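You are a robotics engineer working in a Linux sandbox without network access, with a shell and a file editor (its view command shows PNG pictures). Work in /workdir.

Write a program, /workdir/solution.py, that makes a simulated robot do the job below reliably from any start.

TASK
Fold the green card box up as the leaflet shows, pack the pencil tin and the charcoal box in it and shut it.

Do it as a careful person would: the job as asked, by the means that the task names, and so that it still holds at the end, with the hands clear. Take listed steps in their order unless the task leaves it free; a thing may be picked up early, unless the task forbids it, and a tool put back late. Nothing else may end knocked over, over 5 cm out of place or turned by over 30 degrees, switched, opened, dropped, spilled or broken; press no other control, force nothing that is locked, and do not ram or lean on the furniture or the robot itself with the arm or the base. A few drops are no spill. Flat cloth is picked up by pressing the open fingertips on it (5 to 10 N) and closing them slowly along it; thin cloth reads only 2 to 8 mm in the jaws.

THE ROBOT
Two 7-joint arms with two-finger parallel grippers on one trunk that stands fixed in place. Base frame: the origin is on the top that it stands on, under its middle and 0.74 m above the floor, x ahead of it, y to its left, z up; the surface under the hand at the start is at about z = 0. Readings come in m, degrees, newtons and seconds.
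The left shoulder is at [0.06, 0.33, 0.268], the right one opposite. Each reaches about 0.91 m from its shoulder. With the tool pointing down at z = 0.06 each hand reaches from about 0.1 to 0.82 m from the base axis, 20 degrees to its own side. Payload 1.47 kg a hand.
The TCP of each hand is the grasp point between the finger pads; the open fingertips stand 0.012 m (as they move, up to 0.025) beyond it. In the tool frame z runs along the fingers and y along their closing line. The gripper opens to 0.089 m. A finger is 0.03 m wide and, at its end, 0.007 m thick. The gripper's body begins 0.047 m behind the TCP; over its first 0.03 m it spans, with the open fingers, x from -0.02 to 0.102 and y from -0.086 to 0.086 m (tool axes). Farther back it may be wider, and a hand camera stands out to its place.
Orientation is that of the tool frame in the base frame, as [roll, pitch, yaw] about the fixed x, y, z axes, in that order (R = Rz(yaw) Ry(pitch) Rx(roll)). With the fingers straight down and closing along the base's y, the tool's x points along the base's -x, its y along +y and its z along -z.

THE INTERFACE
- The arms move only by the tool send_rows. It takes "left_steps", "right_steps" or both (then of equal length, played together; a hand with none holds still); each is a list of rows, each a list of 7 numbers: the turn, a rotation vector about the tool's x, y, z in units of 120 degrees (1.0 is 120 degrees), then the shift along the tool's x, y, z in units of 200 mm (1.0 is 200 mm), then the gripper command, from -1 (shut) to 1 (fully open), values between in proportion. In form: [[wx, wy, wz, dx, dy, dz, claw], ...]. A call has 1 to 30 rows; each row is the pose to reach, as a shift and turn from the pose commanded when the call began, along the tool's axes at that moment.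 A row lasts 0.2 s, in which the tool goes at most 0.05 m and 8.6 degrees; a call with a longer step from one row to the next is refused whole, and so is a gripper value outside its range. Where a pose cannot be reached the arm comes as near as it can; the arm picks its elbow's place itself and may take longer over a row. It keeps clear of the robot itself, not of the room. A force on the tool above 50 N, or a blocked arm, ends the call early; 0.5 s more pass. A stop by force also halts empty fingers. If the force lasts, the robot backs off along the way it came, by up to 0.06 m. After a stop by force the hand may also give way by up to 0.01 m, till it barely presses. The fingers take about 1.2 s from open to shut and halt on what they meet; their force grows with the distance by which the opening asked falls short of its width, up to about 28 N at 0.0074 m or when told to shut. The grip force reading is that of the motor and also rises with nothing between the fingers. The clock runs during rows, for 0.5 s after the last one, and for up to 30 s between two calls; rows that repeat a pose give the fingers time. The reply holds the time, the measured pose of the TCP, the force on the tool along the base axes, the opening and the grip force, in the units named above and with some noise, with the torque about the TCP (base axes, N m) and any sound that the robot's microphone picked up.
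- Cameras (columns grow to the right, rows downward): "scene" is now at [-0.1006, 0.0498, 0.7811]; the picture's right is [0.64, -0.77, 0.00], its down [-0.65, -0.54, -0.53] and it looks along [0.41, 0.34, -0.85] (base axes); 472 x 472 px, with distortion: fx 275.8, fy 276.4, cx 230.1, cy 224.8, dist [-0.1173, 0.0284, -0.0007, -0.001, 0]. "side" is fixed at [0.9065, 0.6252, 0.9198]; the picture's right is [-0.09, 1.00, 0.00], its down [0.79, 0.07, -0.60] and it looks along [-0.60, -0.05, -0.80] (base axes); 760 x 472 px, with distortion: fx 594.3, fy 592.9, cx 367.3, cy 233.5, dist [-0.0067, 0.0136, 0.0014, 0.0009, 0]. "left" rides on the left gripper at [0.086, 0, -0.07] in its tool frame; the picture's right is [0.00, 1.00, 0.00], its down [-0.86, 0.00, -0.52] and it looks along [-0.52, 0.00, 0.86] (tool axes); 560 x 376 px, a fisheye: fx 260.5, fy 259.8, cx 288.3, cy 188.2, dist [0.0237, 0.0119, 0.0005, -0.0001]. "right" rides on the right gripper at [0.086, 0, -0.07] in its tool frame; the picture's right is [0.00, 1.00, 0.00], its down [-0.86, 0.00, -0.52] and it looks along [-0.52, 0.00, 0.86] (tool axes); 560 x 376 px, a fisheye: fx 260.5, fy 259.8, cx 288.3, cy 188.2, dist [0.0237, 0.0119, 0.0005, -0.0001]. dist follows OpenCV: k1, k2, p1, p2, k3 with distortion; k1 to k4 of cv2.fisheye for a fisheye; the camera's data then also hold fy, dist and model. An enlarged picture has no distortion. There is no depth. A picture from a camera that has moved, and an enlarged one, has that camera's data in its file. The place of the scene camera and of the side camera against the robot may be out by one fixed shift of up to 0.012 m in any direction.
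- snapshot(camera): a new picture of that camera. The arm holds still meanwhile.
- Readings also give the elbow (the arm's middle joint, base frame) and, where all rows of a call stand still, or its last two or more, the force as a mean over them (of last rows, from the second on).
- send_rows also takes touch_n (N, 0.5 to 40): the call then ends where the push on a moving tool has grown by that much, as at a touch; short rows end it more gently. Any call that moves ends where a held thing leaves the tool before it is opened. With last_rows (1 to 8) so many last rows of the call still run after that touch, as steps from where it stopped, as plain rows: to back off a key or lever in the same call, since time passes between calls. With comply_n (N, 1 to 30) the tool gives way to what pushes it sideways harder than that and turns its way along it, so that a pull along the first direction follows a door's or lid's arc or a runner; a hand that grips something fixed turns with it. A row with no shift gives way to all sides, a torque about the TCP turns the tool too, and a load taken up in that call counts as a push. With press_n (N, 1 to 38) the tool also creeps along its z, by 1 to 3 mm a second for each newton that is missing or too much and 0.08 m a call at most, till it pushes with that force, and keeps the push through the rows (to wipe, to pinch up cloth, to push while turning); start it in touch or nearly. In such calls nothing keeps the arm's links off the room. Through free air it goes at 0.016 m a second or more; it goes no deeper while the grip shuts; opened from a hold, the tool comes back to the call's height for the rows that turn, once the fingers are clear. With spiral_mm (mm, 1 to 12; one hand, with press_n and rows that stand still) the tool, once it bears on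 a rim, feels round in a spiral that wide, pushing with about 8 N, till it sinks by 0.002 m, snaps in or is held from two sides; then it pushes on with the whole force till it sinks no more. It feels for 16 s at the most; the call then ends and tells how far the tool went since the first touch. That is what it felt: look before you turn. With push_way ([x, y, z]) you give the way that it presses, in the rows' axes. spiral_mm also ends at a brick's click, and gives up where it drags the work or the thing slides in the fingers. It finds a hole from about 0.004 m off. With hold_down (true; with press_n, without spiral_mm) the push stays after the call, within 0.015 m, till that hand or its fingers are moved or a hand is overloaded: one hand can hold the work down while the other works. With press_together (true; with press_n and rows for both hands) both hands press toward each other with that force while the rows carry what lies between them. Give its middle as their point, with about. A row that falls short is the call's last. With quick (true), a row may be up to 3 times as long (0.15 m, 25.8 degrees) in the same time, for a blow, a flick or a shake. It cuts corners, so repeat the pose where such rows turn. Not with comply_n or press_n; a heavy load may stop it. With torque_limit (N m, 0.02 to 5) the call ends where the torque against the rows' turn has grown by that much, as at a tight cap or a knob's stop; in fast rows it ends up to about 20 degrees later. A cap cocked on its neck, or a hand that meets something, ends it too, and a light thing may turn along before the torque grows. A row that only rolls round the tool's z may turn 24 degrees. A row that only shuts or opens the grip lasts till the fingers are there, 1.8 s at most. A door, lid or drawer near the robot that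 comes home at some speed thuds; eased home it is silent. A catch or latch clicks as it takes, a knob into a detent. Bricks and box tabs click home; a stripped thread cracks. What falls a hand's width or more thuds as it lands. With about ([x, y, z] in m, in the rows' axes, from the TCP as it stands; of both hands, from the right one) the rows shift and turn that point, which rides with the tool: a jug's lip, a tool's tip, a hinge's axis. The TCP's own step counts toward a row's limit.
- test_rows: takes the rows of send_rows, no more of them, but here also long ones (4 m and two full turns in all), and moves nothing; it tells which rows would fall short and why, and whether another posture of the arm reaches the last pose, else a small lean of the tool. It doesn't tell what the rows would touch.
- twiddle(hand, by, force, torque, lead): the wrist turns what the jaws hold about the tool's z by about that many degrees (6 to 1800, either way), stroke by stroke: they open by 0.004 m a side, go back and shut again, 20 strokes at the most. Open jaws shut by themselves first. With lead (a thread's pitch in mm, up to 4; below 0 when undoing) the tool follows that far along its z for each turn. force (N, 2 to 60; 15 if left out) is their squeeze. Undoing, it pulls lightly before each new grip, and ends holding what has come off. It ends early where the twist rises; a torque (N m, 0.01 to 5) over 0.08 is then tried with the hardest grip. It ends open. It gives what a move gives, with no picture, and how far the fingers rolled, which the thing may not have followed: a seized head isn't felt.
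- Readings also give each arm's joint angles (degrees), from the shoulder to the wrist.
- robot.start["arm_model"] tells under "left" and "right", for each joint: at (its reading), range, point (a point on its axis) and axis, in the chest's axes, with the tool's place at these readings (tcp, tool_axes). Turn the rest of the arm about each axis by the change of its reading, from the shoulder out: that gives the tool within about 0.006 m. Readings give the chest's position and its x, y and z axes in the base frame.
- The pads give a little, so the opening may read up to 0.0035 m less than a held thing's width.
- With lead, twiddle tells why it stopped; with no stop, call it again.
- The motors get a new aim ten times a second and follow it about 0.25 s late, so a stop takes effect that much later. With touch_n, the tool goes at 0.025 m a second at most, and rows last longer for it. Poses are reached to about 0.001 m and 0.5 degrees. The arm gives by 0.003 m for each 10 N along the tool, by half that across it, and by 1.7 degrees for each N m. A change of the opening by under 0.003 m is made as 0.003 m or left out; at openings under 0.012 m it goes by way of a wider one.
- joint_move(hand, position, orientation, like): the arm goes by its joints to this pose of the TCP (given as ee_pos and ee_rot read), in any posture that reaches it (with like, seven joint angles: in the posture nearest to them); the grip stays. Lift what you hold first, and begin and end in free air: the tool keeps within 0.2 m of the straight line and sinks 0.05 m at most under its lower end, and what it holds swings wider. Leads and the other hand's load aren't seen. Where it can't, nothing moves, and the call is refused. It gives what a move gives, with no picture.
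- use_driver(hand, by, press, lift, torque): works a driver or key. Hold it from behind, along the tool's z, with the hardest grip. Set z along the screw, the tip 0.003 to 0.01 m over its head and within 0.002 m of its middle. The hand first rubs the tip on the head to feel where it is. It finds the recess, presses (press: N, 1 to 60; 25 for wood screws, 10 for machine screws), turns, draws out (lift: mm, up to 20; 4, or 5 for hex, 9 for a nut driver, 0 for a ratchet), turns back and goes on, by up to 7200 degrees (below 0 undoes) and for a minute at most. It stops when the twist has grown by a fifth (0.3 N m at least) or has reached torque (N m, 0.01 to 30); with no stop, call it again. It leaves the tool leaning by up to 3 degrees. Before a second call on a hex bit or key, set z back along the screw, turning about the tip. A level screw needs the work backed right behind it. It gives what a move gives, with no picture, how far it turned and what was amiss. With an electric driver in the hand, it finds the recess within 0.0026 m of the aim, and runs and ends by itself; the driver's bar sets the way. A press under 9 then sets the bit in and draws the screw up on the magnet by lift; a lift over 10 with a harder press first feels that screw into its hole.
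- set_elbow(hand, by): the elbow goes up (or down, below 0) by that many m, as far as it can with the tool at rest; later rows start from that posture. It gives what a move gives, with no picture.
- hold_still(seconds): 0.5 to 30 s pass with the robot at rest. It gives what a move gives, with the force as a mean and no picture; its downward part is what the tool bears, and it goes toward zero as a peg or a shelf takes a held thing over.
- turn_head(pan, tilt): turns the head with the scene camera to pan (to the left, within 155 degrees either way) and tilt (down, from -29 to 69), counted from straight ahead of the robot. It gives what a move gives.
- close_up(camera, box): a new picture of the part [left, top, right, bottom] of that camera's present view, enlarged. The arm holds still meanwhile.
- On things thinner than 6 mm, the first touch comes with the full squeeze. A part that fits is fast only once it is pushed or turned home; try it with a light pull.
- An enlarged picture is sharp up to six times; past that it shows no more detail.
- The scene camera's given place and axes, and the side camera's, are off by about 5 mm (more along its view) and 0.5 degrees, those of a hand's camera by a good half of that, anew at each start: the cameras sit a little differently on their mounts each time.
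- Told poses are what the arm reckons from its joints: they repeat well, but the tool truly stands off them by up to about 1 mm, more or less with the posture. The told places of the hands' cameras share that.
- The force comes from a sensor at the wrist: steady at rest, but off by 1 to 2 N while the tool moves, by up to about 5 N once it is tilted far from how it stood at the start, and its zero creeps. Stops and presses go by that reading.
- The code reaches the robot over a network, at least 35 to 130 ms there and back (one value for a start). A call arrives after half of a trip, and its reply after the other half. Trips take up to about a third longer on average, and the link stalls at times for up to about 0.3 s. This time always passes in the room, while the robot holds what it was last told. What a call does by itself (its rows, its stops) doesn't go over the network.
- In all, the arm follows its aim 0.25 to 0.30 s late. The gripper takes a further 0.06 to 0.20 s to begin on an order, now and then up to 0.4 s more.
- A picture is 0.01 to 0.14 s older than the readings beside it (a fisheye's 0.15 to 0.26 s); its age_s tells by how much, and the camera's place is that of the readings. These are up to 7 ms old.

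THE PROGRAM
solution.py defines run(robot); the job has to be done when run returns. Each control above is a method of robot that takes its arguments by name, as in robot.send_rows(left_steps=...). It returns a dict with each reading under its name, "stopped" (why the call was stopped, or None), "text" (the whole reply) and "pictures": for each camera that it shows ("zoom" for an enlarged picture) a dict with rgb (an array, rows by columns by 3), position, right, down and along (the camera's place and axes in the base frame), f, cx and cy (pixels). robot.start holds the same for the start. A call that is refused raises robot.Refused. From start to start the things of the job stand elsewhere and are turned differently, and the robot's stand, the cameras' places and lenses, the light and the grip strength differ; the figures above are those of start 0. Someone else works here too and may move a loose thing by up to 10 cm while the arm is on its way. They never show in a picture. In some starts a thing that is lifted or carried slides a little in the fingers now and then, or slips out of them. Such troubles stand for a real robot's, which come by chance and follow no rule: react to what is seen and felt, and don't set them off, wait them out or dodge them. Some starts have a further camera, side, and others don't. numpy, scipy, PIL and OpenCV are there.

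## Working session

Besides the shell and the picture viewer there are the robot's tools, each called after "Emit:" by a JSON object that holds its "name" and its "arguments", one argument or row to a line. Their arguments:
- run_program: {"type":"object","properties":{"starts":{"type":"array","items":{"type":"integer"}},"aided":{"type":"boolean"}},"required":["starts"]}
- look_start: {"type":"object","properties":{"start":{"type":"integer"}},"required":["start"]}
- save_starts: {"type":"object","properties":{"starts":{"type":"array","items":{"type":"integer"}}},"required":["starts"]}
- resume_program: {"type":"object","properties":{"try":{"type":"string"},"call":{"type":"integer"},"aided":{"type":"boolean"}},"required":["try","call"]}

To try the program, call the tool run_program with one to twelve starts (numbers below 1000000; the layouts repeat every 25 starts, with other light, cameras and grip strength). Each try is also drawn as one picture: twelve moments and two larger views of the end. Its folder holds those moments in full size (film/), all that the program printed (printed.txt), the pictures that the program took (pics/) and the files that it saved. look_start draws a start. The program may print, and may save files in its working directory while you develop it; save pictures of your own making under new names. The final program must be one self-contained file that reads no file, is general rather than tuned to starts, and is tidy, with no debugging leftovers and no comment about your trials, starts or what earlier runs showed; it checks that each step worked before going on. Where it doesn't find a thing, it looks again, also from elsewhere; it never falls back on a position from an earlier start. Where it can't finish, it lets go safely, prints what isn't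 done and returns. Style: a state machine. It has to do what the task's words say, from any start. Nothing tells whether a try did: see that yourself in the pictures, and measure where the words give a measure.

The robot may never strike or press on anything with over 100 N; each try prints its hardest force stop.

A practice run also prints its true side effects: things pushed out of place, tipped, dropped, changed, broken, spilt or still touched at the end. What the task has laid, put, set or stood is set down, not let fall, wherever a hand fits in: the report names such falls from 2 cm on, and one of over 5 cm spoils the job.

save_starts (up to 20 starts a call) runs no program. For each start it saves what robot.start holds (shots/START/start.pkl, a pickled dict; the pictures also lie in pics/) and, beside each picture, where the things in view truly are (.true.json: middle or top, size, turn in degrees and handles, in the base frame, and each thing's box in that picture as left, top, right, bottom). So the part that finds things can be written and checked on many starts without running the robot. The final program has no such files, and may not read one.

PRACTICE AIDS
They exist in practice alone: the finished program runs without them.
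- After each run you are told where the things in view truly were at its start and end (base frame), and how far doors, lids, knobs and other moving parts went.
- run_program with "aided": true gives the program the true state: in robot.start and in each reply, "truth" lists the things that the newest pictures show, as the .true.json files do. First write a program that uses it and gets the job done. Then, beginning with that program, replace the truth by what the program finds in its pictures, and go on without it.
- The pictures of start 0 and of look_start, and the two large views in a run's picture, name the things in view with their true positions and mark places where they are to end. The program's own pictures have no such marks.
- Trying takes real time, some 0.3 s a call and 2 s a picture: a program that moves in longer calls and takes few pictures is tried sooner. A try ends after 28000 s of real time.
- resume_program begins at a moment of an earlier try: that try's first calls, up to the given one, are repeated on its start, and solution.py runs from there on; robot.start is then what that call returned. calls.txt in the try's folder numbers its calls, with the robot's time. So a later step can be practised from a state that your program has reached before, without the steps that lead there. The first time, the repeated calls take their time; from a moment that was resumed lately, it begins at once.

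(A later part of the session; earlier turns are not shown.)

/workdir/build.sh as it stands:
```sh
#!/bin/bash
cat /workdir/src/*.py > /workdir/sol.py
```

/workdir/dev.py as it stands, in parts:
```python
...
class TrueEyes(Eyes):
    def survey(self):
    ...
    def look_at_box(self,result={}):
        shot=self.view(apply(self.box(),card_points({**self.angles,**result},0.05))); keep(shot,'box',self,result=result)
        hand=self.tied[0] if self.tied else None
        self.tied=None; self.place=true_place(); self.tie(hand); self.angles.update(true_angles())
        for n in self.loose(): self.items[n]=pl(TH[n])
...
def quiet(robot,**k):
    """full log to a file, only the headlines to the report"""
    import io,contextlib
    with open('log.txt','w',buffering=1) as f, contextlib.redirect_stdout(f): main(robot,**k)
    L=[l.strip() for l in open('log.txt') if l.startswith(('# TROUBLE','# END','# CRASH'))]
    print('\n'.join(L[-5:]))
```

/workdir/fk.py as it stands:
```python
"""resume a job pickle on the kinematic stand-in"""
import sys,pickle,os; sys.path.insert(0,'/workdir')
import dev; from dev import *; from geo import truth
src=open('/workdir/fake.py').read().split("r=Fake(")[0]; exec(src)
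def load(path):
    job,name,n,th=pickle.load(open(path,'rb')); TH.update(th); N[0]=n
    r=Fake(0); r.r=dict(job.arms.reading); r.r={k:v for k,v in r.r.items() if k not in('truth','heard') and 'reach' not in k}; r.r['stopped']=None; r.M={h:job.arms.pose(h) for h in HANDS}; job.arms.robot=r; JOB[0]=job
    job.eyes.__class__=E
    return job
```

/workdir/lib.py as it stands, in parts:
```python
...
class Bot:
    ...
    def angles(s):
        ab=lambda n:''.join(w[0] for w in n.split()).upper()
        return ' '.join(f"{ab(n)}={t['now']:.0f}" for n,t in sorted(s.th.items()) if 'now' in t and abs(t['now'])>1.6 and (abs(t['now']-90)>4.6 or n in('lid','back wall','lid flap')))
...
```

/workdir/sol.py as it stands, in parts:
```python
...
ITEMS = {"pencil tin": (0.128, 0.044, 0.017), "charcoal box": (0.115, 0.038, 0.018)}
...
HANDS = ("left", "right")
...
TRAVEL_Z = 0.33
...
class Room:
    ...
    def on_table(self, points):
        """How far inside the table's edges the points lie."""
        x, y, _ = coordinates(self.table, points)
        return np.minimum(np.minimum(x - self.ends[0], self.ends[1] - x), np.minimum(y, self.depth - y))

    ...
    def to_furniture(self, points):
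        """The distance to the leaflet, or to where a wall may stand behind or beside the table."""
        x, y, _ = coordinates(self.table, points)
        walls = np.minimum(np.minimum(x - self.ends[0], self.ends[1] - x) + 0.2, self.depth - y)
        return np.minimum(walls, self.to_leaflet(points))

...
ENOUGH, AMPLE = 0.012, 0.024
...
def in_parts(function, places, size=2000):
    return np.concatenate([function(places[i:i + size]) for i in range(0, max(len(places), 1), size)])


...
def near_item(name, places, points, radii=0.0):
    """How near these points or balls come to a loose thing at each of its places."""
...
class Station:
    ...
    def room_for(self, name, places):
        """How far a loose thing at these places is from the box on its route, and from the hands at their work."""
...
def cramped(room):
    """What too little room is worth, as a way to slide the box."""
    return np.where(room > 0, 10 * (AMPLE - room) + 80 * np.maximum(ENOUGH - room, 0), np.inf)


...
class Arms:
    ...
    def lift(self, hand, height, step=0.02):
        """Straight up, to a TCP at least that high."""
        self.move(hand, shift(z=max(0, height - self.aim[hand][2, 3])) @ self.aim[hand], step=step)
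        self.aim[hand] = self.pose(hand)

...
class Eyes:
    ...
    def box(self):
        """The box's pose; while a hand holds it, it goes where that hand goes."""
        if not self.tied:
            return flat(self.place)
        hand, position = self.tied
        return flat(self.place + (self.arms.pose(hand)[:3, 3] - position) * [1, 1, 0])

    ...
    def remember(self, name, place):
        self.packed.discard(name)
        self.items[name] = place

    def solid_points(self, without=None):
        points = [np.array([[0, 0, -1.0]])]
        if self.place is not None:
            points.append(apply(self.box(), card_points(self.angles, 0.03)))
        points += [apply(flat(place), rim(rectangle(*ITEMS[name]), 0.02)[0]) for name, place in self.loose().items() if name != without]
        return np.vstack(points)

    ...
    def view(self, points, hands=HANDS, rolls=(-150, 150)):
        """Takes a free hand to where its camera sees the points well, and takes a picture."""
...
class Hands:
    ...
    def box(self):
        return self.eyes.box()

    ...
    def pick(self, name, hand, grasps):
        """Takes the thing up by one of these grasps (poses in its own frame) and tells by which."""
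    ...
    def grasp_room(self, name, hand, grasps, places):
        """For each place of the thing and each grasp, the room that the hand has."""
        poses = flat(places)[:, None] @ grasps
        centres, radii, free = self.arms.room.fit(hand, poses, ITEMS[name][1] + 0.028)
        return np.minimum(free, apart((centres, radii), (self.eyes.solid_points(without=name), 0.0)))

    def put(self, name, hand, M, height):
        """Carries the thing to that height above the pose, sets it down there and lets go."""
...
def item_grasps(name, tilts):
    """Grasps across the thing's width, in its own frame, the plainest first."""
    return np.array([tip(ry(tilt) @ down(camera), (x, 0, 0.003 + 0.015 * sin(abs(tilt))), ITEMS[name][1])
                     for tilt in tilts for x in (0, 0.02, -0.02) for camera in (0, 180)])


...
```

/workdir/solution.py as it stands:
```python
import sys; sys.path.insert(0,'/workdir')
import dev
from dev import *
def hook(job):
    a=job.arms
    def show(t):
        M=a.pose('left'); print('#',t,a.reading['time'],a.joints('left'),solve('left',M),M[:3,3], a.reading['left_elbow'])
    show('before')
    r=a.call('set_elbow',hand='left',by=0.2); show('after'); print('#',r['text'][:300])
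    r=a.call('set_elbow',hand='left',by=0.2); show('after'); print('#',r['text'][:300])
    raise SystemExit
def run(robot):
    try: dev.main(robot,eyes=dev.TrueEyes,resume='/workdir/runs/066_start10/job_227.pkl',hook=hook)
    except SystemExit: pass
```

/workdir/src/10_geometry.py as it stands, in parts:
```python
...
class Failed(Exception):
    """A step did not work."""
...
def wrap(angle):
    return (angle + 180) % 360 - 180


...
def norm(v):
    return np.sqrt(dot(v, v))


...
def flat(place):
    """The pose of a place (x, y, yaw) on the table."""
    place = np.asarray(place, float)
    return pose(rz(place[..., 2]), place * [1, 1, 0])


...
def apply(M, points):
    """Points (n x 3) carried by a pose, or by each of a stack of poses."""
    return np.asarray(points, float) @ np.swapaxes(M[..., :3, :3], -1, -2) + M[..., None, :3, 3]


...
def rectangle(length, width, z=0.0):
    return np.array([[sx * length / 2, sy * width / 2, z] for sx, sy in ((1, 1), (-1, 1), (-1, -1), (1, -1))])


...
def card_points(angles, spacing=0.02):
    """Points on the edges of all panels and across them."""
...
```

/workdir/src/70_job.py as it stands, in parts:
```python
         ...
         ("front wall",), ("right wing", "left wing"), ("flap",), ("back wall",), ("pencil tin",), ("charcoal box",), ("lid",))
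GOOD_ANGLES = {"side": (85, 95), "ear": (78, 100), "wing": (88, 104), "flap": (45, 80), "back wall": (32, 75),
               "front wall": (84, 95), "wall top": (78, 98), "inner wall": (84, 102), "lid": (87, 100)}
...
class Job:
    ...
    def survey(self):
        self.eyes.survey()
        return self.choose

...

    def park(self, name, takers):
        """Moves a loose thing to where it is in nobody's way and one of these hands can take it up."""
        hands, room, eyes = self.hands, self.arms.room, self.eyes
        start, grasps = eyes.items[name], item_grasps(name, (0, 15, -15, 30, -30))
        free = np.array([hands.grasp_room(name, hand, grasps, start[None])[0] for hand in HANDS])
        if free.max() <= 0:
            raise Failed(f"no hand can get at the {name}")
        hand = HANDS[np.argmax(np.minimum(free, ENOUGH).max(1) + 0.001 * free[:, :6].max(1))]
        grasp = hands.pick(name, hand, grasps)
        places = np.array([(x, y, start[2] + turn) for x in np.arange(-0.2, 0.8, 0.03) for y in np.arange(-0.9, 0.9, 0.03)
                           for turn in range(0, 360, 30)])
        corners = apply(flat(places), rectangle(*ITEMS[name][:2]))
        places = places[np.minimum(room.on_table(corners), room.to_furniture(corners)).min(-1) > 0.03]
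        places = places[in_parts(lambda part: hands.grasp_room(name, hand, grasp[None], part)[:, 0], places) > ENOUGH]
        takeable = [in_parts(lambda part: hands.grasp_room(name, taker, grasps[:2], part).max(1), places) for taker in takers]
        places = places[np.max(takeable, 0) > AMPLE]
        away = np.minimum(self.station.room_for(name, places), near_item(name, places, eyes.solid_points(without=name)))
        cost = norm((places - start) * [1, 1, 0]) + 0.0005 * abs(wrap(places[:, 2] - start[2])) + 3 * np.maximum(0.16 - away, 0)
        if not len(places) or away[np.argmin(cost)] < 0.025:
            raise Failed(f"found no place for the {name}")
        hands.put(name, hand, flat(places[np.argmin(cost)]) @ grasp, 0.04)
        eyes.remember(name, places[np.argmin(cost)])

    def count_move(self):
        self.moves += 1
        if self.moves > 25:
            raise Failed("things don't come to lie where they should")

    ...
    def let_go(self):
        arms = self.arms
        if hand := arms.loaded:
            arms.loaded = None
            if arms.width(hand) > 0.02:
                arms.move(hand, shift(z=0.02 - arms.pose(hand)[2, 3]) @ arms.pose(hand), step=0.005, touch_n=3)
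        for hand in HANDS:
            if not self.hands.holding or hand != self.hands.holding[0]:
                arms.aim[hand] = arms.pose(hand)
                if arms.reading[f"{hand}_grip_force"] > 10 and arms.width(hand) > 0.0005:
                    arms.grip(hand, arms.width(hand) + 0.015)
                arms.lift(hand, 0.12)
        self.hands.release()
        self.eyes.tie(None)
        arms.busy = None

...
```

```bash
cd /workdir; python - <<'E'
def sub(f,a,b,n=1):
    s=open(f).read(); assert a in s,(f,a); open(f,'w').write(s.replace(a,b,n))
J='src/70_job.py'
s=open(J).read()
i=s.index('    def park(self'); j=s.index('    def count_move')
s=s[:i]+'''    def park(self, name, takers):
        """Moves a loose thing to where it is in nobody's way and one of these hands can take it up."""
        hands, room, eyes = self.hands, self.arms.room, self.eyes
        start, grasps = eyes.items[name], item_grasps(name, (0, 15, -15, 30, -30))
        places = np.array([(x, y, start[2] + turn) for x in np.arange(-0.2, 0.8, 0.03) for y in np.arange(-0.9, 0.9, 0.03)
                           for turn in range(0, 360, 30)])
        corners = apply(flat(places), rectangle(*ITEMS[name][:2]))
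        places = places[np.minimum(room.on_table(corners), room.to_furniture(corners)).min(-1) > 0.03]
        takeable = [in_parts(lambda part: hands.grasp_room(name, taker, grasps[:2], part).max(1), places) for taker in takers]
        places = places[np.max(takeable, 0) > AMPLE]
        away = np.minimum(self.station.room_for(name, places), near_item(name, places, eyes.solid_points(without=name)))
        places, away = places[away > 0.025], away[away > 0.025]
        cost = norm((places - start) * [1, 1, 0]) + 0.0005 * abs(wrap(places[:, 2] - start[2])) + 3 * np.maximum(0.16 - away, 0)
        options = []
        for hand in HANDS:
            free = np.minimum(hands.grasp_room(name, hand, grasps, start[None])[0], ENOUGH)
            for i in np.argsort(-free, kind="stable")[:min(4, (free > 0).sum())]:
                there = in_parts(lambda part: hands.grasp_room(name, hand, grasps[i, None], part)[:, 0], places)
                options += [(cost[k] + cramped(free[i]) + 0.005 * i, hand, i, k) for k in np.nonzero(there > ENOUGH)[0]]
        if not options:
            raise Failed(f"found no way to move the {name}")
        _, hand, i, k = min(options)
        hands.pick(name, hand, grasps[i, None])
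        hands.put(name, hand, flat(places[k]) @ grasps[i], 0.04)
        eyes.remember(name, places[k])

'''+s[j:]
s=s.replace('''        self.eyes.survey()
''','''        for hand in HANDS:
            self.arms.lift(hand, TRAVEL_Z)
        self.eyes.survey()
''')
s=s.replace('"ear": (78, 100)','"ear": (86, 110)')
open(J,'w').write(s)
sub('dev.py','''        shot=self.view(apply(self.box(),card_points({**self.angles,**result},0.05))); keep''','''        self.angles.update(result); shot=self.view(apply(self.box(),card_points(self.angles,0.05))); keep''')
E
./build.sh; export OMP_NUM_THREADS=1 OPENBLAS_NUM_THREADS=1; (python p_test.py 0 2 6 7 8 9 10 11 12 13 14 1 > /tmp/p1.txt &) ; python p_test.py 15 16 17 18 19 20 21 22 24 28 4 5 > /tmp/p2.txt; sleep 20; cat /tmp/p1.txt /tmp/p2.txt | cut -c1-260
```

```text
0 (s32 t13 139) >(s35 t10 139) RSl!p LSl18 LBEl RBEl16 RFEl LFEl FWl17 >(s48 t6 146) LWl RWl17 >(s47 t15 139) Fr >(s33 t9 154) BWr19 PTl CBl Lr18 n=4 6s
2 (s25 t15 107) RSl >(s35 t14 130) LSl!p RBEl LBEl RFEl LFEl >(s34 t12 137) FWl >(s45 t21 137) LWl RWl Fr BWr15 PTl CBl >(s36 t21 144) Lr n=4 9s
6 (s25 t8 127) >(s24 t12 127) RSl >(s36 t12 137) LSl!p LBEl RBEl RFEl LFEl >(s34 t11 137) FWl >(s47 t15 137) LWl RWl >(s44 t21 137) Fr BWr17 PTl CBl >(s37 t22 137) Lr n=6 9s
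7 (s22 t15 133) >(s34 t15 133) RSl!p LSl LBEl RBEl18 RFEl LFEl FWl12 >(s47 t14 140) LWl RWl18 >(s44 t20 138) Fr BWr PTl CBl >(s36 t20 138) Lr n=4 7s
8 (s22 t4 113) >(s22 t9 113) RSl >(s35 t13 136) LSl!p LBEl RBEl20 RFEl LFEl FWl12 >(s46 t16 136) LWl RWl >(s44 t16 150) Fr BWr18 PTl CBl >(s35 t16 158) Lr n=5 10s
9 (s28 t12 154) >(s30 t9 154) RSl LSl LBEl >(s34 t13 129) RBEl RFEl LFEl FWl12 >(s42 t14 116) RWl >(s45 t12 139) LWl >(s46 t13 144) Fr >(s35 t13 152) BWr PTl CBl Lr14 n=6 9s
10 (s32 t12 168) RSl LSl LBEl >(s36 t16 168) RBEl RFEl LFEl FWl LWl15 >(s36 t16 176) RWl Fr BWr PTl CBl Lr14 n=2 6s
11 (s25 t11 108) >(s23 t11 108) RSl >(s35 t12 138) LSl LBEl RBEl18 RFEl LFEl FWl13 >(s48 t11 138) RWl LWl19 >(s44 t17 140) Fr BWr14 PTl CBl >(s36 t20 133) Lr n=5 8s
12 (s28 t10 132) >(s34 t11 132) RSl!p LSl20 LBEl18 RBEl18 RFEl LFEl >(s30 t10 140) FWl >(s40 t20 110) RWl >(s37 t17 147) LWl Fl17 BWr PTl CBl >(s36 t18 147) Lr n=5 9s
13 (s24 t8 147) >(s30 t7 147) RSl18!p LSl20 >(s36 t10 140) LBEl RBEl RFEl LFEl >(s35 t9 140) FWl >(s49 t9 140) RWl LWl >(s46 t12 147) Fr >(s36 t7 154) BWr7 PTl CBl >(s33 t13 140) Lr n=7 10s
14 (s22 t7 122) >(s23 t8 122) RSl20 >(s32 t5 144) LSl!p >(s40 t5 144) RBEl LBEl >(s34 t8 137) RFEl LFEl FWl >(s42 t15 114) RWl >(s46 t4 147) LWl >(s46 t13 142) Fr8 >(s39 t4 156) BWr13 PTl CBl >(s29 t9 149) Lr n=9 21s
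1 (12,-15,-173) >(15,-2,-173) LSl'4!p >(23,8,-203) RSl17 >(33,11,-246) RBEr'17 >(39,26,-223) LBEl17 RFEl17 LFEl17 >(31,20,-223) FWl >(41,19,-261) LWl' >(49,19,-246) RWl'19 Fr >(33,15,-268) BWl PTl CBl >(31,13,-276) Ll n=9 18s
15 (s21 t9 163) LSl >(s37 t13 148) RSl!p LBEl RBEl17 RFEl LFEl FWl15 LWl >(s45 t21 133) RWl Fr BWr16 PTl CBl >(s37 t21 133) Lr n=3 6s
16 (s30 t9 112) RSl >(s35 t13 129) LSl RBEl LBEl RFEl LFEl >(s34 t12 132) FWl >(s42 t15 116) RWl >(s43 t8 146) LWl >(s46 t16 139) Fr!p >(s40 t11 146) BWr20 PTl CBl >(s33 t12 146) Lr n=7 11s
17 (s21 t12 122) >(s23 t11 122) RSl >(s37 t19 122) LSl!p RBEl LBEl RFEl LFEl >(s33 t15 137) FWl >(s41 t15 114) RWl >(s41 t15 137) LWl >(s44 t21 137) Fr >(s33 t14 144) BWr12 PTl CBl Lr n=7 10s
18 (s20 t13 104) RSl >(s32 t20 129) LSl!p LBEl RBEl17 RFEl LFEl FWl13 >(s46 t20 136) RWl LWl Fr >(s35 t14 154) BWr PTl CBl Lr13 n=3 7s
19 (s21 t15 150) >(s28 t8 150) LSl RSl LBEl >(s36 t9 137) RBEl!p RFEl18 LFEl18 FWl12 >(s47 t15 142) LWl RWl Fr >(s33 t9 158) BWr PTl CBl >(s32 t10 158) Lr n=5 8s
20 (s24 t16 105) RSl11!c >(s35 t16 128) LSl RBEl LBEl RFEl LFEl >(s17 t20 165) FWl RWl LWl18 Fl >(s20 t20 165) BWr PTl CBl Lr n=3 6s
21 (s24 t12 108) >(s23 t11 108) RSl >(s34 t16 130) LSl!p RBEl LBEl RFEl LFEl >(s33 t15 130) FWl >(s44 t24 130) RWl LWl18 Fr >(s37 t19 151) BWr PTl CBl Lr17 n=5 11s
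22 (s36 t14 136) RSl LSl RBEl LBEl RFEl LFEl >(s36 t11 156) FWl >(s48 t11 141) LWl RWl19 >(s43 t15 151) Fr BWr18 PTl CBl >(s36 t20 151) Lr n=4 8s
24 (s32 t12 111) RSl14 >(s36 t12 136) LSl!p RBEl15 LBEl15 RFEl LFEl >(s34 t10 136) FWl >(s48 t7 143) LWl RWl >(s47 t14 141) Fr >(s40 t9 148) BWr PTl CBl >(s33 t13 156) Lr n=6 7s
28 (s26 t8 123) >(s26 t10 123) RSl >(s35 t12 133) LSl!p LBEl RBEl RFEl LFEl FWl14 >(s42 t14 118) RWl >(s46 t10 140) LWl >(s47 t15 140) Fr >(s40 t9 148) BWr19 PTl CBl >(s32 t9 150) Lr n=7 7s
4 (1,-16,-167) >(20,-44,-167) LSr'2!c >(25,-46,-127) RSr' >(27,-44,-144) LBEr'11 RBEr'6 FAILED found no place with room for the right front ear n=3 13s
5 (2,56,-177) >(41,-21,-177) RSr'!c LSr' RBEr' LBEr' RFEl17 LFEl17 FWl17 >(27,-5,-140) RWr' LWr' Fr BWr PTl CBl >(29,-5,-172) Lr n=3 11s
```

```bash
cd /workdir; cat > stub.py <<'E'
import sys; sys.path.insert(0,'/workdir')
import dev
def run(robot): dev.quiet(robot,eyes=dev.TrueEyes,tries=3)
E
cp stub.py solution.py; export OMP_NUM_THREADS=1 OPENBLAS_NUM_THREADS=1; python fake.py 7 | grep '^#' | cut -c1-120 | tail -22
```

```text
# 177 t=333 crease  [front wall] v0 by left room=24 at (376,484,130.9)
# OK front wall {'FW': 90, 'WT': 86, 'IW': 93, 'RS': 89, 'RFE': 89, 'LS': 89, 'LFE': 89}
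# 211 t=402 shift_box  [left wing] v0 by left room=24 at (376,484,130.9) -> (476,584,138.4)
# 219 t=418 crease  [left wing] v0 by left room=24 at (476,584,138.4)
# OK left wing {'LW': 92}
# 242 t=466 crease  [right wing] v0 by left room=22 at (476,584,138.4)
# OK right wing {'RW': 92}
# 259 t=499 shift_box  [flap] v0 by right room=24 at (476,584,138.4) -> (516,504,136.2)
# 268 t=518 crease  [flap] v0 by right room=24 at (516,504,136.2)
# OK flap {'F': 58}
# 293 t=569 crease  [back wall] v0 by right room=19 at (516,504,136.2)
# 297 t=573 crease  [back wall] v0 by right room=19 at (516,504,136.2)
# OK back wall {'BW': 45, 'L': 17}
# 316 t=616 pack  [pencil tin] v0 by left room=24 at (516,504,136.2)
# 341 t=671 pack  [charcoal box] v0 by left room=24 at (516,504,136.2)
# 360 t=704 pack  [charcoal box] v0 by left room=24 at (516,504,136.2)
# 376 t=743 shift_box  [lid] v0 by right room=24 at (516,504,136.2) -> (456,444,136.2)
# 386 t=763 crease  [lid] v0 by right room=24 at (456,444,136.2)
# TROUBLE at 389 in crease: the right arm finds no clear way
# 393 t=776 crease  [lid] v0 by right room=24 at (456,444,136.2)
# OK lid {'BW': 89, 'L': 93, 'F': 87}
# END missing [] t=820 calls=414 wall=79
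```

Emit:
{"name": "run_program", "arguments": {
  "starts": [0,6,7,10,13,2],
  "aided": true
}}

```text
start 0: the program ran to its end; ended at 1005 s after 467 calls; force stops 1, the hardest at 71 N; side effects: none; picture: runs/068_start0/film.png
truly, at the start (base frame, m): green card box middle [0.382, 0.464, 0.002], turned 139.0 degrees; pencil tin middle [0.565, 0.709, 0.009], turned -103.0 degrees; green card box inside top [0.381, 0.463, 0.003], turned 139.0 degrees; charcoal box middle [0.085, 0.18, 0.009], turned 90.0 degrees; green card box leaflet middle [0.55, 0.288, 0.133], turned -133.0 degrees; green card box right side middle [0.299, 0.537, 0.002], turned to 0.0 degrees (shut 90.0, open 0.0); green card box front wall middle [0.453, 0.544, 0.002], turned to -0.0 degrees (shut 90.0, open 0.0); green card box back wall middle [0.312, 0.384, 0.002], turned to -0.0 degrees (shut 90.0, open 0.0); green card box right front ear middle [0.37, 0.618, 0.002], turned to -0.0 degrees (shut 90.0, open 0.0); green card box wall top middle [0.471, 0.565, 0.002], turned to -0.0 degrees (shut 90.0, open 0.0); green card box right back ear middle [0.229, 0.458, 0.002], turned to 0.0 degrees (shut 90.0, open 0.0); green card box left side middle [0.466, 0.391, 0.002], turned to 0.0 degrees (shut 90.0, open 0.0); green card box inner wall middle [0.489, 0.585, 0.002], turned to 0.0 degrees (shut 90.0, open 0.0); green card box left front ear middle [0.537, 0.471, 0.002], turned to -0.0 degrees (shut 90.0, open 0.0); green card box left back ear middle [0.396, 0.311, 0.002], turned to 0.0 degrees (shut 90.0, open 0.0); green card box left lid wing middle [0.319, 0.239, 0.002], turned to 0.0 degrees (shut 90.0, open 0.0)
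truly, at the end (base frame, m): green card box middle [0.414, 0.543, 0.002], turned 149.0 degrees; pencil tin middle [0.425, 0.564, 0.012], turned 149.0 degrees; green card box inside top [0.413, 0.542, 0.003], turned 149.0 degrees; charcoal box middle [0.358, 0.108, 0.009], turned 161.0 degrees; green card box lid flap middle [0.304, 0.363, 0.17], turned to 58.2 degrees (shut 90.0, open 0.0); green card box left lid wing middle [0.403, 0.369, 0.108], turned to 91.7 degrees (shut 90.0, open 0.0); green card box lid middle [0.327, 0.4, 0.093], turned to 6.1 degrees (shut 90.0, open 0.0); green card box leaflet middle [0.55, 0.288, 0.133], turned -133.0 degrees; green card box right lid wing middle [0.264, 0.453, 0.108], turned to 90.7 degrees (shut 90.0, open 0.0); green card box back wall middle [0.362, 0.458, 0.018], turned to 43.2 degrees (shut 90.0, open 0.0); green card box left back ear middle [0.424, 0.446, 0.026], turned to 90.5 degrees (shut 90.0, open 0.0); green card box right back ear middle [0.323, 0.507, 0.026], turned to 90.4 degrees (shut 90.0, open 0.0)
truly, parts that move: green card box right side turns from 90 (shut) to 0 (open) degrees: 0 at the start, 0 to 146.8 on the way, 89 at the end; green card box front wall turns from 90 (shut) to 0 (open) degrees: -0 at the start, -0.1 to 90.6 on the way, 89.4 at the end; green card box back wall turns from 90 (shut) to 0 (open) degrees: -0 at the start, -1.9 to 90.5 on the way, 43.2 at the end; green card box right front ear turns from 90 (shut) to 0 (open) degrees: -0 at the start, -27.9 to 157.5 on the way, 89.6 at the end; green card box wall top turns from 90 (shut) to 0 (open) degrees: -0 at the start, -0 to 97.9 on the way, 84 at the end; green card box right back ear turns from 90 (shut) to 0 (open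) degrees: 0 at the start, -27.9 to 155.3 on the way, 90.4 at the end; green card box left side turns from 90 (shut) to 0 (open) degrees: 0 at the start, 0 to 146.6 on the way, 89 at the end; green card box inner wall turns from 90 (shut) to 0 (open) degrees: 0 at the start, 0 to 110.1 on the way, 95.1 at the end
# TROUBLE at 87 in crease: the left arm was stopped: stopped in row 3 (right hand): the force on the tool passed its limit at 71 N (the readings are from after the stop) (hand on the other arm); the commanded pose is now the measured one
# TROUBLE at 444 in pack: the left arm was stopped: stopped in row 14 (left hand): the held thing left the tool; the commanded pose is now the measured one
# TROUBLE at 446 in recover: the left arm finds no clear way
# TROUBLE at 465 in pack: the fingers don't hold the charcoal box
# END missing ['charcoal box', 'lid'] t=1005 calls=467 wall=909

start 6: the program ran to its end; ended at 262 s after 127 calls; force stops 1, the hardest at 50 N; side effects: none; picture: runs/068_start6/film.png
truly, at the start (base frame, m): green card box middle [0.297, 0.447, 0.002], turned 127.0 degrees; pencil tin middle [0.553, 0.568, 0.009], turned -126.0 degrees; green card box inside top [0.295, 0.446, 0.003], turned 127.0 degrees; charcoal box middle [0.081, 0.094, 0.009], turned -56.0 degrees; green card box leaflet middle [0.448, 0.115, 0.133], turned -143.0 degrees; green card box right side middle [0.23, 0.535, 0.002], turned to 0.0 degrees (shut 90.0, open 0.0); green card box right back ear middle [0.145, 0.471, 0.002], turned to 0.0 degrees (shut 90.0, open 0.0); green card box right front ear middle [0.315, 0.6, 0.002], turned to -0.0 degrees (shut 90.0, open 0.0); green card box left back ear middle [0.279, 0.294,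 0.002], turned to 0.0 degrees (shut 90.0, open 0.0); green card box left side middle [0.364, 0.358, 0.002], turned to 0.0 degrees (shut 90.0, open 0.0); green card box right lid wing middle [0.068, 0.4, 0.002], turned to 0.0 degrees (shut 90.0, open 0.0); green card box left lid wing middle [0.19, 0.239, 0.002], turned to 0.0 degrees (shut 90.0, open 0.0); green card box left front ear middle [0.449, 0.423, 0.002], turned to -0.0 degrees (shut 90.0, open 0.0); green card box back wall middle [0.212, 0.383, 0.002], turned to -0.0 degrees (shut 90.0, open 0.0)
truly, at the end (base frame, m): green card box middle [0.399, 0.485, 0.002], turned 133.0 degrees; pencil tin middle [0.691, 0.409, 0.009], turned -126.0 degrees; green card box inside top [0.398, 0.483, 0.003], turned 133.0 degrees; charcoal box middle [0.081, 0.094, 0.009], turned -56.0 degrees; green card box back wall middle [0.322, 0.412, 0.002], turned to 0.0 degrees (shut 90.0, open 0.0); green card box right back ear middle [0.259, 0.482, 0.026], turned to -12.7 degrees (shut 90.0, open 0.0); green card box left back ear middle [0.386, 0.344, 0.026], turned to -12.4 degrees (shut 90.0, open 0.0); green card box right side middle [0.34, 0.549, 0.026], turned to 86.7 degrees (shut 90.0, open 0.0); green card box left side middle [0.459, 0.42, 0.026], turned to 86.8 degrees (shut 90.0, open 0.0); green card box leaflet middle [0.448, 0.115, 0.133], turned -143.0 degrees; green card box lid middle [0.248, 0.343, 0.002], turned to -0.0 degrees (shut 90.0, open 0.0); green card box front wall middle [0.477, 0.557, 0.002], turned to 0.2 degrees (shut 90.0, open 0.0); green card box right lid wing middle [0.177, 0.415, 0.002], turned to 0.0 degrees (shut 90.0, open 0.0); green card box left lid wing middle [0.314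, 0.267, 0.002], turned to 0.1 degrees (shut 90.0, open 0.0); green card box right front ear middle [0.413, 0.626, 0.026], turned to -12.7 degrees (shut 90.0, open 0.0); green card box left front ear middle [0.542, 0.488, 0.026], turned to -12.4 degrees (shut 90.0, open 0.0)
truly, parts that move: green card box right side turns from 90 (shut) to 0 (open) degrees: 0 at the start, 0 to 146.6 on the way, 86.7 at the end; green card box right back ear turns from 90 (shut) to 0 (open) degrees: 0 at the start, -27.9 to 0.1 on the way, -12.7 at the end; green card box right front ear turns from 90 (shut) to 0 (open) degrees: -0 at the start, -27.9 to -0 on the way, -12.7 at the end; green card box left back ear turns from 90 (shut) to 0 (open) degrees: 0 at the start, -27.9 to 0.3 on the way, -12.4 at the end; green card box left side turns from 90 (shut) to 0 (open) degrees: 0 at the start, 0 to 146.6 on the way, 86.8 at the end; green card box right lid wing turns from 90 (shut) to 0 (open) degrees: 0 at the start, 0 to 0 on the way, 0 at the end; green card box left lid wing turns from 90 (shut) to 0 (open) degrees: 0 at the start, 0 to 0.1 on the way, 0.1 at the end; green card box left front ear turns from 90 (shut) to 0 (open) degrees: -0 at the start, -27.9 to 0.1 on the way, -12.4 at the end
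# TROUBLE at 62 in clear: the left arm was stopped: stopped in row 4 (left hand): the held thing left the tool; the commanded pose is now the measured one
# TROUBLE at 112 in crease: the right arm was stopped: it falls short
# TROUBLE at 118 in crease: the left arm was stopped: stopped in row 9 (right hand): the force on the tool passed its limit at 50 N (the readings are from after the stop); the commanded pose is now the measured one
# TROUBLE at 125 in crease: the left arm was stopped: it falls short
# END missing ['right back ear', 'left back ear', 'right front ear', 'left front ear', 'front wall', 'right wing', 'left wing', 'flap', 'back wall', 'pencil tin', 'charcoal box', 'lid'] t=262 calls=127 wall=237

start 7: the program ran to its end; ended at 953 s after 422 calls; force stops 0; side effects: none; picture: runs/068_start7/film.png
truly, at the start (base frame, m): green card box middle [0.32, 0.384, 0.002], turned 133.0 degrees; pencil tin middle [0.557, 0.573, 0.009], turned -114.0 degrees; green card box inside top [0.319, 0.383, 0.003], turned 133.0 degrees; charcoal box middle [0.012, 0.135, 0.009], turned 160.0 degrees; green card box leaflet middle [0.562, 0.217, 0.133], turned -140.0 degrees; green card box right front ear middle [0.322, 0.539, 0.002], turned to -0.0 degrees (shut 90.0, open 0.0); green card box wall top middle [0.418, 0.476, 0.002], turned to -0.0 degrees (shut 90.0, open 0.0); green card box front wall middle [0.397, 0.457, 0.002], turned to -0.0 degrees (shut 90.0, open 0.0); green card box inner wall middle [0.438, 0.495, 0.002], turned to 0.0 degrees (shut 90.0, open 0.0); green card box right side middle [0.244, 0.465, 0.002], turned to 0.0 degrees (shut 90.0, open 0.0); green card box left front ear middle [0.474, 0.377,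 0.002], turned to -0.0 degrees (shut 90.0, open 0.0); green card box left side middle [0.396, 0.303, 0.002], turned to 0.0 degrees (shut 90.0, open 0.0); green card box left back ear middle [0.319, 0.231, 0.002], turned to 0.0 degrees (shut 90.0, open 0.0); green card box right back ear middle [0.167, 0.393, 0.002], turned to 0.0 degrees (shut 90.0, open 0.0); green card box back wall middle [0.242, 0.311, 0.002], turned to -0.0 degrees (shut 90.0, open 0.0); green card box left lid wing middle [0.236, 0.167, 0.002], turned to 0.0 degrees (shut 90.0, open 0.0)
truly, at the end (base frame, m): green card box middle [0.518, 0.504, 0.002], turned 136.0 degrees; pencil tin middle [0.371, -0.029, 0.009], turned -144.0 degrees; green card box inside top [0.517, 0.502, 0.003], turned 136.0 degrees; charcoal box middle [0.012, 0.135, 0.009], turned 160.0 degrees; green card box lid flap middle [0.382, 0.36, 0.179], turned to 57.9 degrees (shut 90.0, open 0.0); green card box wall top middle [0.572, 0.561, 0.051], turned to 82.7 degrees (shut 90.0, open 0.0); green card box inner wall middle [0.57, 0.558, 0.027], turned to 96.4 degrees (shut 90.0, open 0.0); green card box front wall middle [0.575, 0.563, 0.026], turned to 89.5 degrees (shut 90.0, open 0.0); green card box right front ear middle [0.53, 0.6, 0.027], turned to 89.6 degrees (shut 90.0, open 0.0); green card box left front ear middle [0.614, 0.521, 0.026], turned to 89.6 degrees (shut 90.0, open 0.0); green card box lid middle [0.407, 0.387, 0.098], turned to 10.2 degrees (shut 90.0, open 0.0); green card box right side middle [0.455, 0.563, 0.026], turned to 88.9 degrees (shut 90.0, open 0.0); green card box left side middle [0.581, 0.444, 0.026], turned to 90.3 degrees (shut 90.0, open 0.0); green card box right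 lid wing middle [0.357, 0.453, 0.112], turned to 89.3 degrees (shut 90.0, open 0.0); green card box left lid wing middle [0.475, 0.341, 0.112], turned to 92.3 degrees (shut 90.0, open 0.0); green card box right back ear middle [0.421, 0.488, 0.027], turned to 90.5 degrees (shut 90.0, open 0.0)
truly, parts that move: green card box right front ear turns from 90 (shut) to 0 (open) degrees: -0 at the start, -29.1 to 157.3 on the way, 89.6 at the end; green card box wall top turns from 90 (shut) to 0 (open) degrees: -0 at the start, -0 to 97.8 on the way, 82.7 at the end; green card box front wall turns from 90 (shut) to 0 (open) degrees: -0 at the start, -0.1 to 90.6 on the way, 89.5 at the end; green card box inner wall turns from 90 (shut) to 0 (open) degrees: 0 at the start, 0 to 110 on the way, 96.4 at the end; green card box right side turns from 90 (shut) to 0 (open) degrees: 0 at the start, 0 to 147 on the way, 88.9 at the end; green card box left front ear turns from 90 (shut) to 0 (open) degrees: -0 at the start, -52.9 to 156.4 on the way, 89.6 at the end; green card box left side turns from 90 (shut) to 0 (open) degrees: 0 at the start, 0 to 153.2 on the way, 90.3 at the end; green card box left back ear turns from 90 (shut) to 0 (open) degrees: 0 at the start, -52.9 to 156.3 on the way, 90.6 at the end
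# TROUBLE at 380 in check: the back wall stands at 90 degrees
# TROUBLE at 400 in check: the back wall stands at 90 degrees
# TROUBLE at 420 in check: the back wall stands at 90 degrees
# END missing ['back wall', 'pencil tin', 'charcoal box', 'lid'] t=953 calls=422 wall=877

start 10: the program ran to its end; ended at 492 s after 200 calls; force stops 0; side effects: none; picture: runs/068_start10/film.png
truly, at the start (base frame, m): green card box middle [0.368, 0.472, 0.002], turned 168.0 degrees; pencil tin middle [0.614, 0.692, 0.009], turned -17.0 degrees; green card box inside top [0.368, 0.47, 0.003], turned 168.0 degrees; charcoal box middle [0.121, 0.204, 0.009], turned -1.0 degrees; green card box lid flap middle [0.303, 0.175, 0.002], turned to 0.0 degrees (shut 90.0, open 0.0); green card box left lid wing middle [0.422, 0.244, 0.002], turned to 0.0 degrees (shut 90.0, open 0.0); green card box front wall middle [0.391, 0.575, 0.002], turned to -0.0 degrees (shut 90.0, open 0.0); green card box wall top middle [0.397, 0.603, 0.002], turned to -0.0 degrees (shut 90.0, open 0.0); green card box right front ear middle [0.282, 0.6, 0.002], turned to -0.0 degrees (shut 90.0, open 0.0); green card box right side middle [0.259, 0.495, 0.002], turned to 0.0 degrees (shut 90.0, open 0.0); green card box inner wall middle [0.402, 0.629, 0.002], turned to 0.0 degrees (shut 90.0, open 0.0); green card box left front ear middle [0.499, 0.553, 0.002], turned to -0.0 degrees (shut 90.0, open 0.0); green card box left side middle [0.477, 0.448, 0.002], turned to 0.0 degrees (shut 90.0, open 0.0); green card box lid middle [0.324, 0.269, 0.002], turned to 0.0 degrees (shut 90.0, open 0.0); green card box back wall middle [0.345, 0.368, 0.002], turned to -0.0 degrees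 (shut 90.0, open 0.0); green card box leaflet middle [0.694, 0.276, 0.133], turned -121.0 degrees
truly, at the end (base frame, m): green card box middle [0.405, 0.508, 0.002], turned 177.0 degrees; pencil tin middle [0.614, 0.692, 0.009], turned -17.0 degrees; green card box inside top [0.405, 0.506, 0.003], turned 177.0 degrees; charcoal box middle [0.121, 0.204, 0.009], turned -1.0 degrees; green card box left back ear middle [0.46, 0.427, 0.026], turned to 91.3 degrees (shut 90.0, open 0.0); green card box lid flap middle [0.387, 0.205, 0.002], turned to 0.3 degrees (shut 90.0, open 0.0); green card box left side middle [0.492, 0.502, 0.026], turned to 89.3 degrees (shut 90.0, open 0.0); green card box lid middle [0.393, 0.301, 0.002], turned to 0.0 degrees (shut 90.0, open 0.0); green card box left lid wing middle [0.473, 0.293, 0.02], turned to 92.9 degrees (shut 90.0, open 0.0); green card box right back ear middle [0.342, 0.433, 0.026], turned to 90.0 degrees (shut 90.0, open 0.0); green card box back wall middle [0.399, 0.402, 0.002], turned to -0.0 degrees (shut 90.0, open 0.0); green card box wall top middle [0.41, 0.586, 0.051], turned to 83.4 degrees (shut 90.0, open 0.0); green card box inner wall middle [0.41, 0.582, 0.027], turned to 95.7 degrees (shut 90.0, open 0.0); green card box right lid wing middle [0.292, 0.304, 0.002], turned to 0.2 degrees (shut 90.0, open 0.0); green card box left front ear middle [0.468, 0.582, 0.026], turned to 89.6 degrees (shut 90.0, open 0.0); green card box right side middle [0.319, 0.513, 0.026], turned to 89.8 degrees (shut 90.0, open 0.0)
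truly, parts that move: green card box lid flap turns from 90 (shut) to 0 (open) degrees: 0 at the start, 0 to 0.3 on the way, 0.3 at the end; green card box left lid wing turns from 90 (shut) to 0 (open) degrees: 0 at the start, 0 to 156.3 on the way, 92.9 at the end; green card box front wall turns from 90 (shut) to 0 (open) degrees: -0 at the start, -0.1 to 90.5 on the way, 89.5 at the end; green card box wall top turns from 90 (shut) to 0 (open) degrees: -0 at the start, -0 to 98.1 on the way, 83.4 at the end; green card box right front ear turns from 90 (shut) to 0 (open) degrees: -0 at the start, -42.3 to 155.7 on the way, 89.6 at the end; green card box right side turns from 90 (shut) to 0 (open) degrees: 0 at the start, 0 to 150.2 on the way, 89.8 at the end; green card box inner wall turns from 90 (shut) to 0 (open) degrees: 0 at the start, 0 to 109.9 on the way, 95.7 at the end; green card box left front ear turns from 90 (shut) to 0 (open) degrees: -0 at the start, -34 to 156.7 on the way, 89.6 at the end
# TROUBLE at 194 in choose: the right arm finds no clear way
# TROUBLE at 196 in recover: the right arm finds no clear way
# TROUBLE at 198 in recover: the right arm finds no clear way
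# END missing ['right wing', 'flap', 'back wall', 'pencil tin', 'charcoal box', 'lid'] t=492 calls=200 wall=508

start 13: the program ran to its end; ended at 299 s after 136 calls; force stops 0; side effects: none; picture: runs/068_start13/film.png
truly, at the start (base frame, m): green card box middle [0.289, 0.44, 0.002], turned 147.0 degrees; pencil tin middle [0.483, 0.658, 0.009], turned -178.0 degrees; green card box inside top [0.288, 0.439, 0.003], turned 147.0 degrees; charcoal box middle [0.049, 0.122, 0.009], turned -61.0 degrees; green card box leaflet middle [0.382, 0.127, 0.133], turned -140.0 degrees; green card box left lid wing middle [0.261, 0.209, 0.002], turned to 0.0 degrees (shut 90.0, open 0.0); green card box right front ear middle [0.254, 0.591, 0.002], turned to -0.0 degrees (shut 90.0, open 0.0); green card box left back ear middle [0.326, 0.292, 0.002], turned to 0.0 degrees (shut 90.0, open 0.0); green card box right side middle [0.196, 0.5, 0.002], turned to 0.0 degrees (shut 90.0, open 0.0)
truly, at the end (base frame, m): green card box middle [0.429, 0.455, 0.002], turned 119.0 degrees; pencil tin middle [0.729, 0.299, 0.009], turned -148.0 degrees; green card box inside top [0.427, 0.455, 0.003], turned 119.0 degrees; charcoal box middle [0.049, 0.122, 0.009], turned -61.0 degrees; green card box lid flap middle [0.163, 0.309, 0.002], turned to 0.0 degrees (shut 90.0, open 0.0); green card box lid middle [0.247, 0.355, 0.002], turned to -0.1 degrees (shut 90.0, open 0.0); green card box left lid wing middle [0.293, 0.265, 0.002], turned to 0.0 degrees (shut 90.0, open 0.0); green card box right lid wing middle [0.196, 0.442, 0.002], turned to 0.1 degrees (shut 90.0, open 0.0); green card box left side middle [0.471, 0.378, 0.026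], turned to 86.5 degrees (shut 90.0, open 0.0); green card box back wall middle [0.336, 0.404, 0.002], turned to 0.1 degrees (shut 90.0, open 0.0); green card box left back ear middle [0.382, 0.323, 0.026], turned to -12.1 degrees (shut 90.0, open 0.0); green card box right back ear middle [0.291, 0.49, 0.026], turned to -20.0 degrees (shut 90.0, open 0.0); green card box left front ear middle [0.568, 0.425, 0.026], turned to -12.1 degrees (shut 90.0, open 0.0); green card box leaflet middle [0.382, 0.127, 0.133], turned -140.0 degrees; green card box right side middle [0.387, 0.532, 0.026], turned to 89.0 degrees (shut 90.0, open 0.0); green card box front wall middle [0.522, 0.507, 0.002], turned to 0.1 degrees (shut 90.0, open 0.0)
truly, parts that move: green card box left lid wing turns from 90 (shut) to 0 (open) degrees: 0 at the start, 0 to 0 on the way, 0 at the end; green card box right front ear turns from 90 (shut) to 0 (open) degrees: -0 at the start, -43.2 to 0.1 on the way, -20 at the end; green card box left back ear turns from 90 (shut) to 0 (open) degrees: 0 at the start, -27.2 to 0.1 on the way, -12.1 at the end; green card box right side turns from 90 (shut) to 0 (open) degrees: 0 at the start, 0 to 150.4 on the way, 89 at the end; green card box front wall turns from 90 (shut) to 0 (open) degrees: -0 at the start, -0 to 0.5 on the way, 0.1 at the end; green card box wall top turns from 90 (shut) to 0 (open) degrees: -0 at the start, -0 to -0 on the way, -0 at the end; green card box inner wall turns from 90 (shut) to 0 (open) degrees: 0 at the start, 0 to 0 on the way, -0 at the end; green card box right back ear turns from 90 (shut) to 0 (open) degrees: 0 at the start, -43.2 to 0.3 on the way, -20 at the end
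# TROUBLE at 119 in crease: the left arm was stopped: it falls short
# TROUBLE at 124 in crease: the left arm was stopped: it falls short
# TROUBLE at 134 in crease: the right arm was stopped: it falls short
# END missing ['right back ear', 'left back ear', 'right front ear', 'left front ear', 'front wall', 'right wing', 'left wing', 'flap', 'back wall', 'pencil tin', 'charcoal box', 'lid'] t=299 calls=136 wall=268

start 2: the program ran to its end; ended at 748 s after 331 calls; force stops 0; side effects: none; picture: runs/068_start2/film.png
truly, at the start (base frame, m): green card box middle [0.345, 0.404, 0.002], turned 107.0 degrees; pencil tin middle [0.608, 0.625, 0.009], turned -2.0 degrees; green card box inside top [0.343, 0.404, 0.003], turned 107.0 degrees; charcoal box middle [0.135, 0.136, 0.009], turned -134.0 degrees; green card box front wall middle [0.446, 0.436, 0.002], turned to -0.0 degrees (shut 90.0, open 0.0); green card box wall top middle [0.473, 0.445, 0.002], turned to -0.0 degrees (shut 90.0, open 0.0); green card box inner wall middle [0.499, 0.453, 0.002], turned to -0.0 degrees (shut 90.0, open 0.0); green card box right front ear middle [0.414, 0.543, 0.002], turned to -0.0 degrees (shut 90.0, open 0.0); green card box right side middle [0.312, 0.51, 0.002], turned to 0.0 degrees (shut 90.0, open 0.0); green card box left front ear middle [0.481, 0.331, 0.002], turned to -0.0 degrees (shut 90.0, open 0.0); green card box leaflet middle [0.568, 0.146, 0.133], turned -118.0 degrees; green card box left side middle [0.378, 0.298, 0.002], turned to 0.0 degrees (shut 90.0, open 0.0); green card box back wall middle [0.244, 0.373, 0.002], turned to -0.0 degrees (shut 90.0, open 0.0); green card box right back ear middle [0.211, 0.479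, 0.002], turned to 0.0 degrees (shut 90.0, open 0.0); green card box left back ear middle [0.277, 0.267, 0.002], turned to 0.0 degrees (shut 90.0, open 0.0); green card box lid middle [0.147, 0.342, 0.002], turned to 0.0 degrees (shut 90.0, open 0.0)
truly, at the end (base frame, m): green card box middle [0.479, 0.442, 0.002], turned 153.0 degrees; pencil tin middle [0.731, 0.421, 0.009], turned 58.0 degrees; green card box inside top [0.478, 0.44, 0.003], turned 153.0 degrees; charcoal box middle [0.135, 0.136, 0.009], turned -134.0 degrees; green card box wall top middle [0.515, 0.512, 0.051], turned to 84.1 degrees (shut 90.0, open 0.0); green card box inner wall middle [0.513, 0.508, 0.027], turned to 95.0 degrees (shut 90.0, open 0.0); green card box front wall middle [0.517, 0.515, 0.026], turned to 89.4 degrees (shut 90.0, open 0.0); green card box left front ear middle [0.566, 0.485, 0.027], turned to 89.6 degrees (shut 90.0, open 0.0); green card box right front ear middle [0.464, 0.538, 0.026], turned to 89.6 degrees (shut 90.0, open 0.0); green card box right side middle [0.402, 0.482, 0.026], turned to 89.6 degrees (shut 90.0, open 0.0); green card box left side middle [0.556, 0.402, 0.026], turned to 88.9 degrees (shut 90.0, open 0.0); green card box left back ear middle [0.496, 0.345, 0.027], turned to 90.7 degrees (shut 90.0, open 0.0); green card box right back ear middle [0.391, 0.4, 0.026], turned to 90.0 degrees (shut 90.0, open 0.0); green card box back wall middle [0.43, 0.347, 0.002], turned to -0.0 degrees (shut 90.0, open 0.0); green card box lid middle [0.384, 0.258, 0.002], turned to 0.0 degrees (shut 90.0, open 0.0); green card box left lid wing middle [0.455, 0.218, 0.02], turned to 92.3 degrees (shut 90.0, open 0.0)
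truly, parts that move: green card box front wall turns from 90 (shut) to 0 (open) degrees: -0 at the start, -0.1 to 90.6 on the way, 89.4 at the end; green card box wall top turns from 90 (shut) to 0 (open) degrees: -0 at the start, -0 to 97.9 on the way, 84.1 at the end; green card box inner wall turns from 90 (shut) to 0 (open) degrees: -0 at the start, -0 to 109.3 on the way, 95 at the end; green card box right front ear turns from 90 (shut) to 0 (open) degrees: -0 at the start, -38.6 to 155.5 on the way, 89.6 at the end; green card box right side turns from 90 (shut) to 0 (open) degrees: 0 at the start, 0 to 149.3 on the way, 89.6 at the end; green card box left front ear turns from 90 (shut) to 0 (open) degrees: -0 at the start, -24.3 to 155.7 on the way, 89.6 at the end; green card box left side turns from 90 (shut) to 0 (open) degrees: 0 at the start, 0 to 144.9 on the way, 88.9 at the end; green card box back wall turns from 90 (shut) to 0 (open) degrees: -0 at the start, -0.3 to 0.4 on the way, -0 at the end
# TROUBLE at 309 in crease: the right arm was stopped: stopped in row 11 (right hand): the arm was blocked (forearm on something outside); the commanded pose is now the measured one
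# TROUBLE at 319 in crease: the right arm finds no clear way
# TROUBLE at 328 in crease: the right arm finds no clear way
# END missing ['back wall', 'pencil tin', 'charcoal box', 'lid'] t=748 calls=331 wall=723
```

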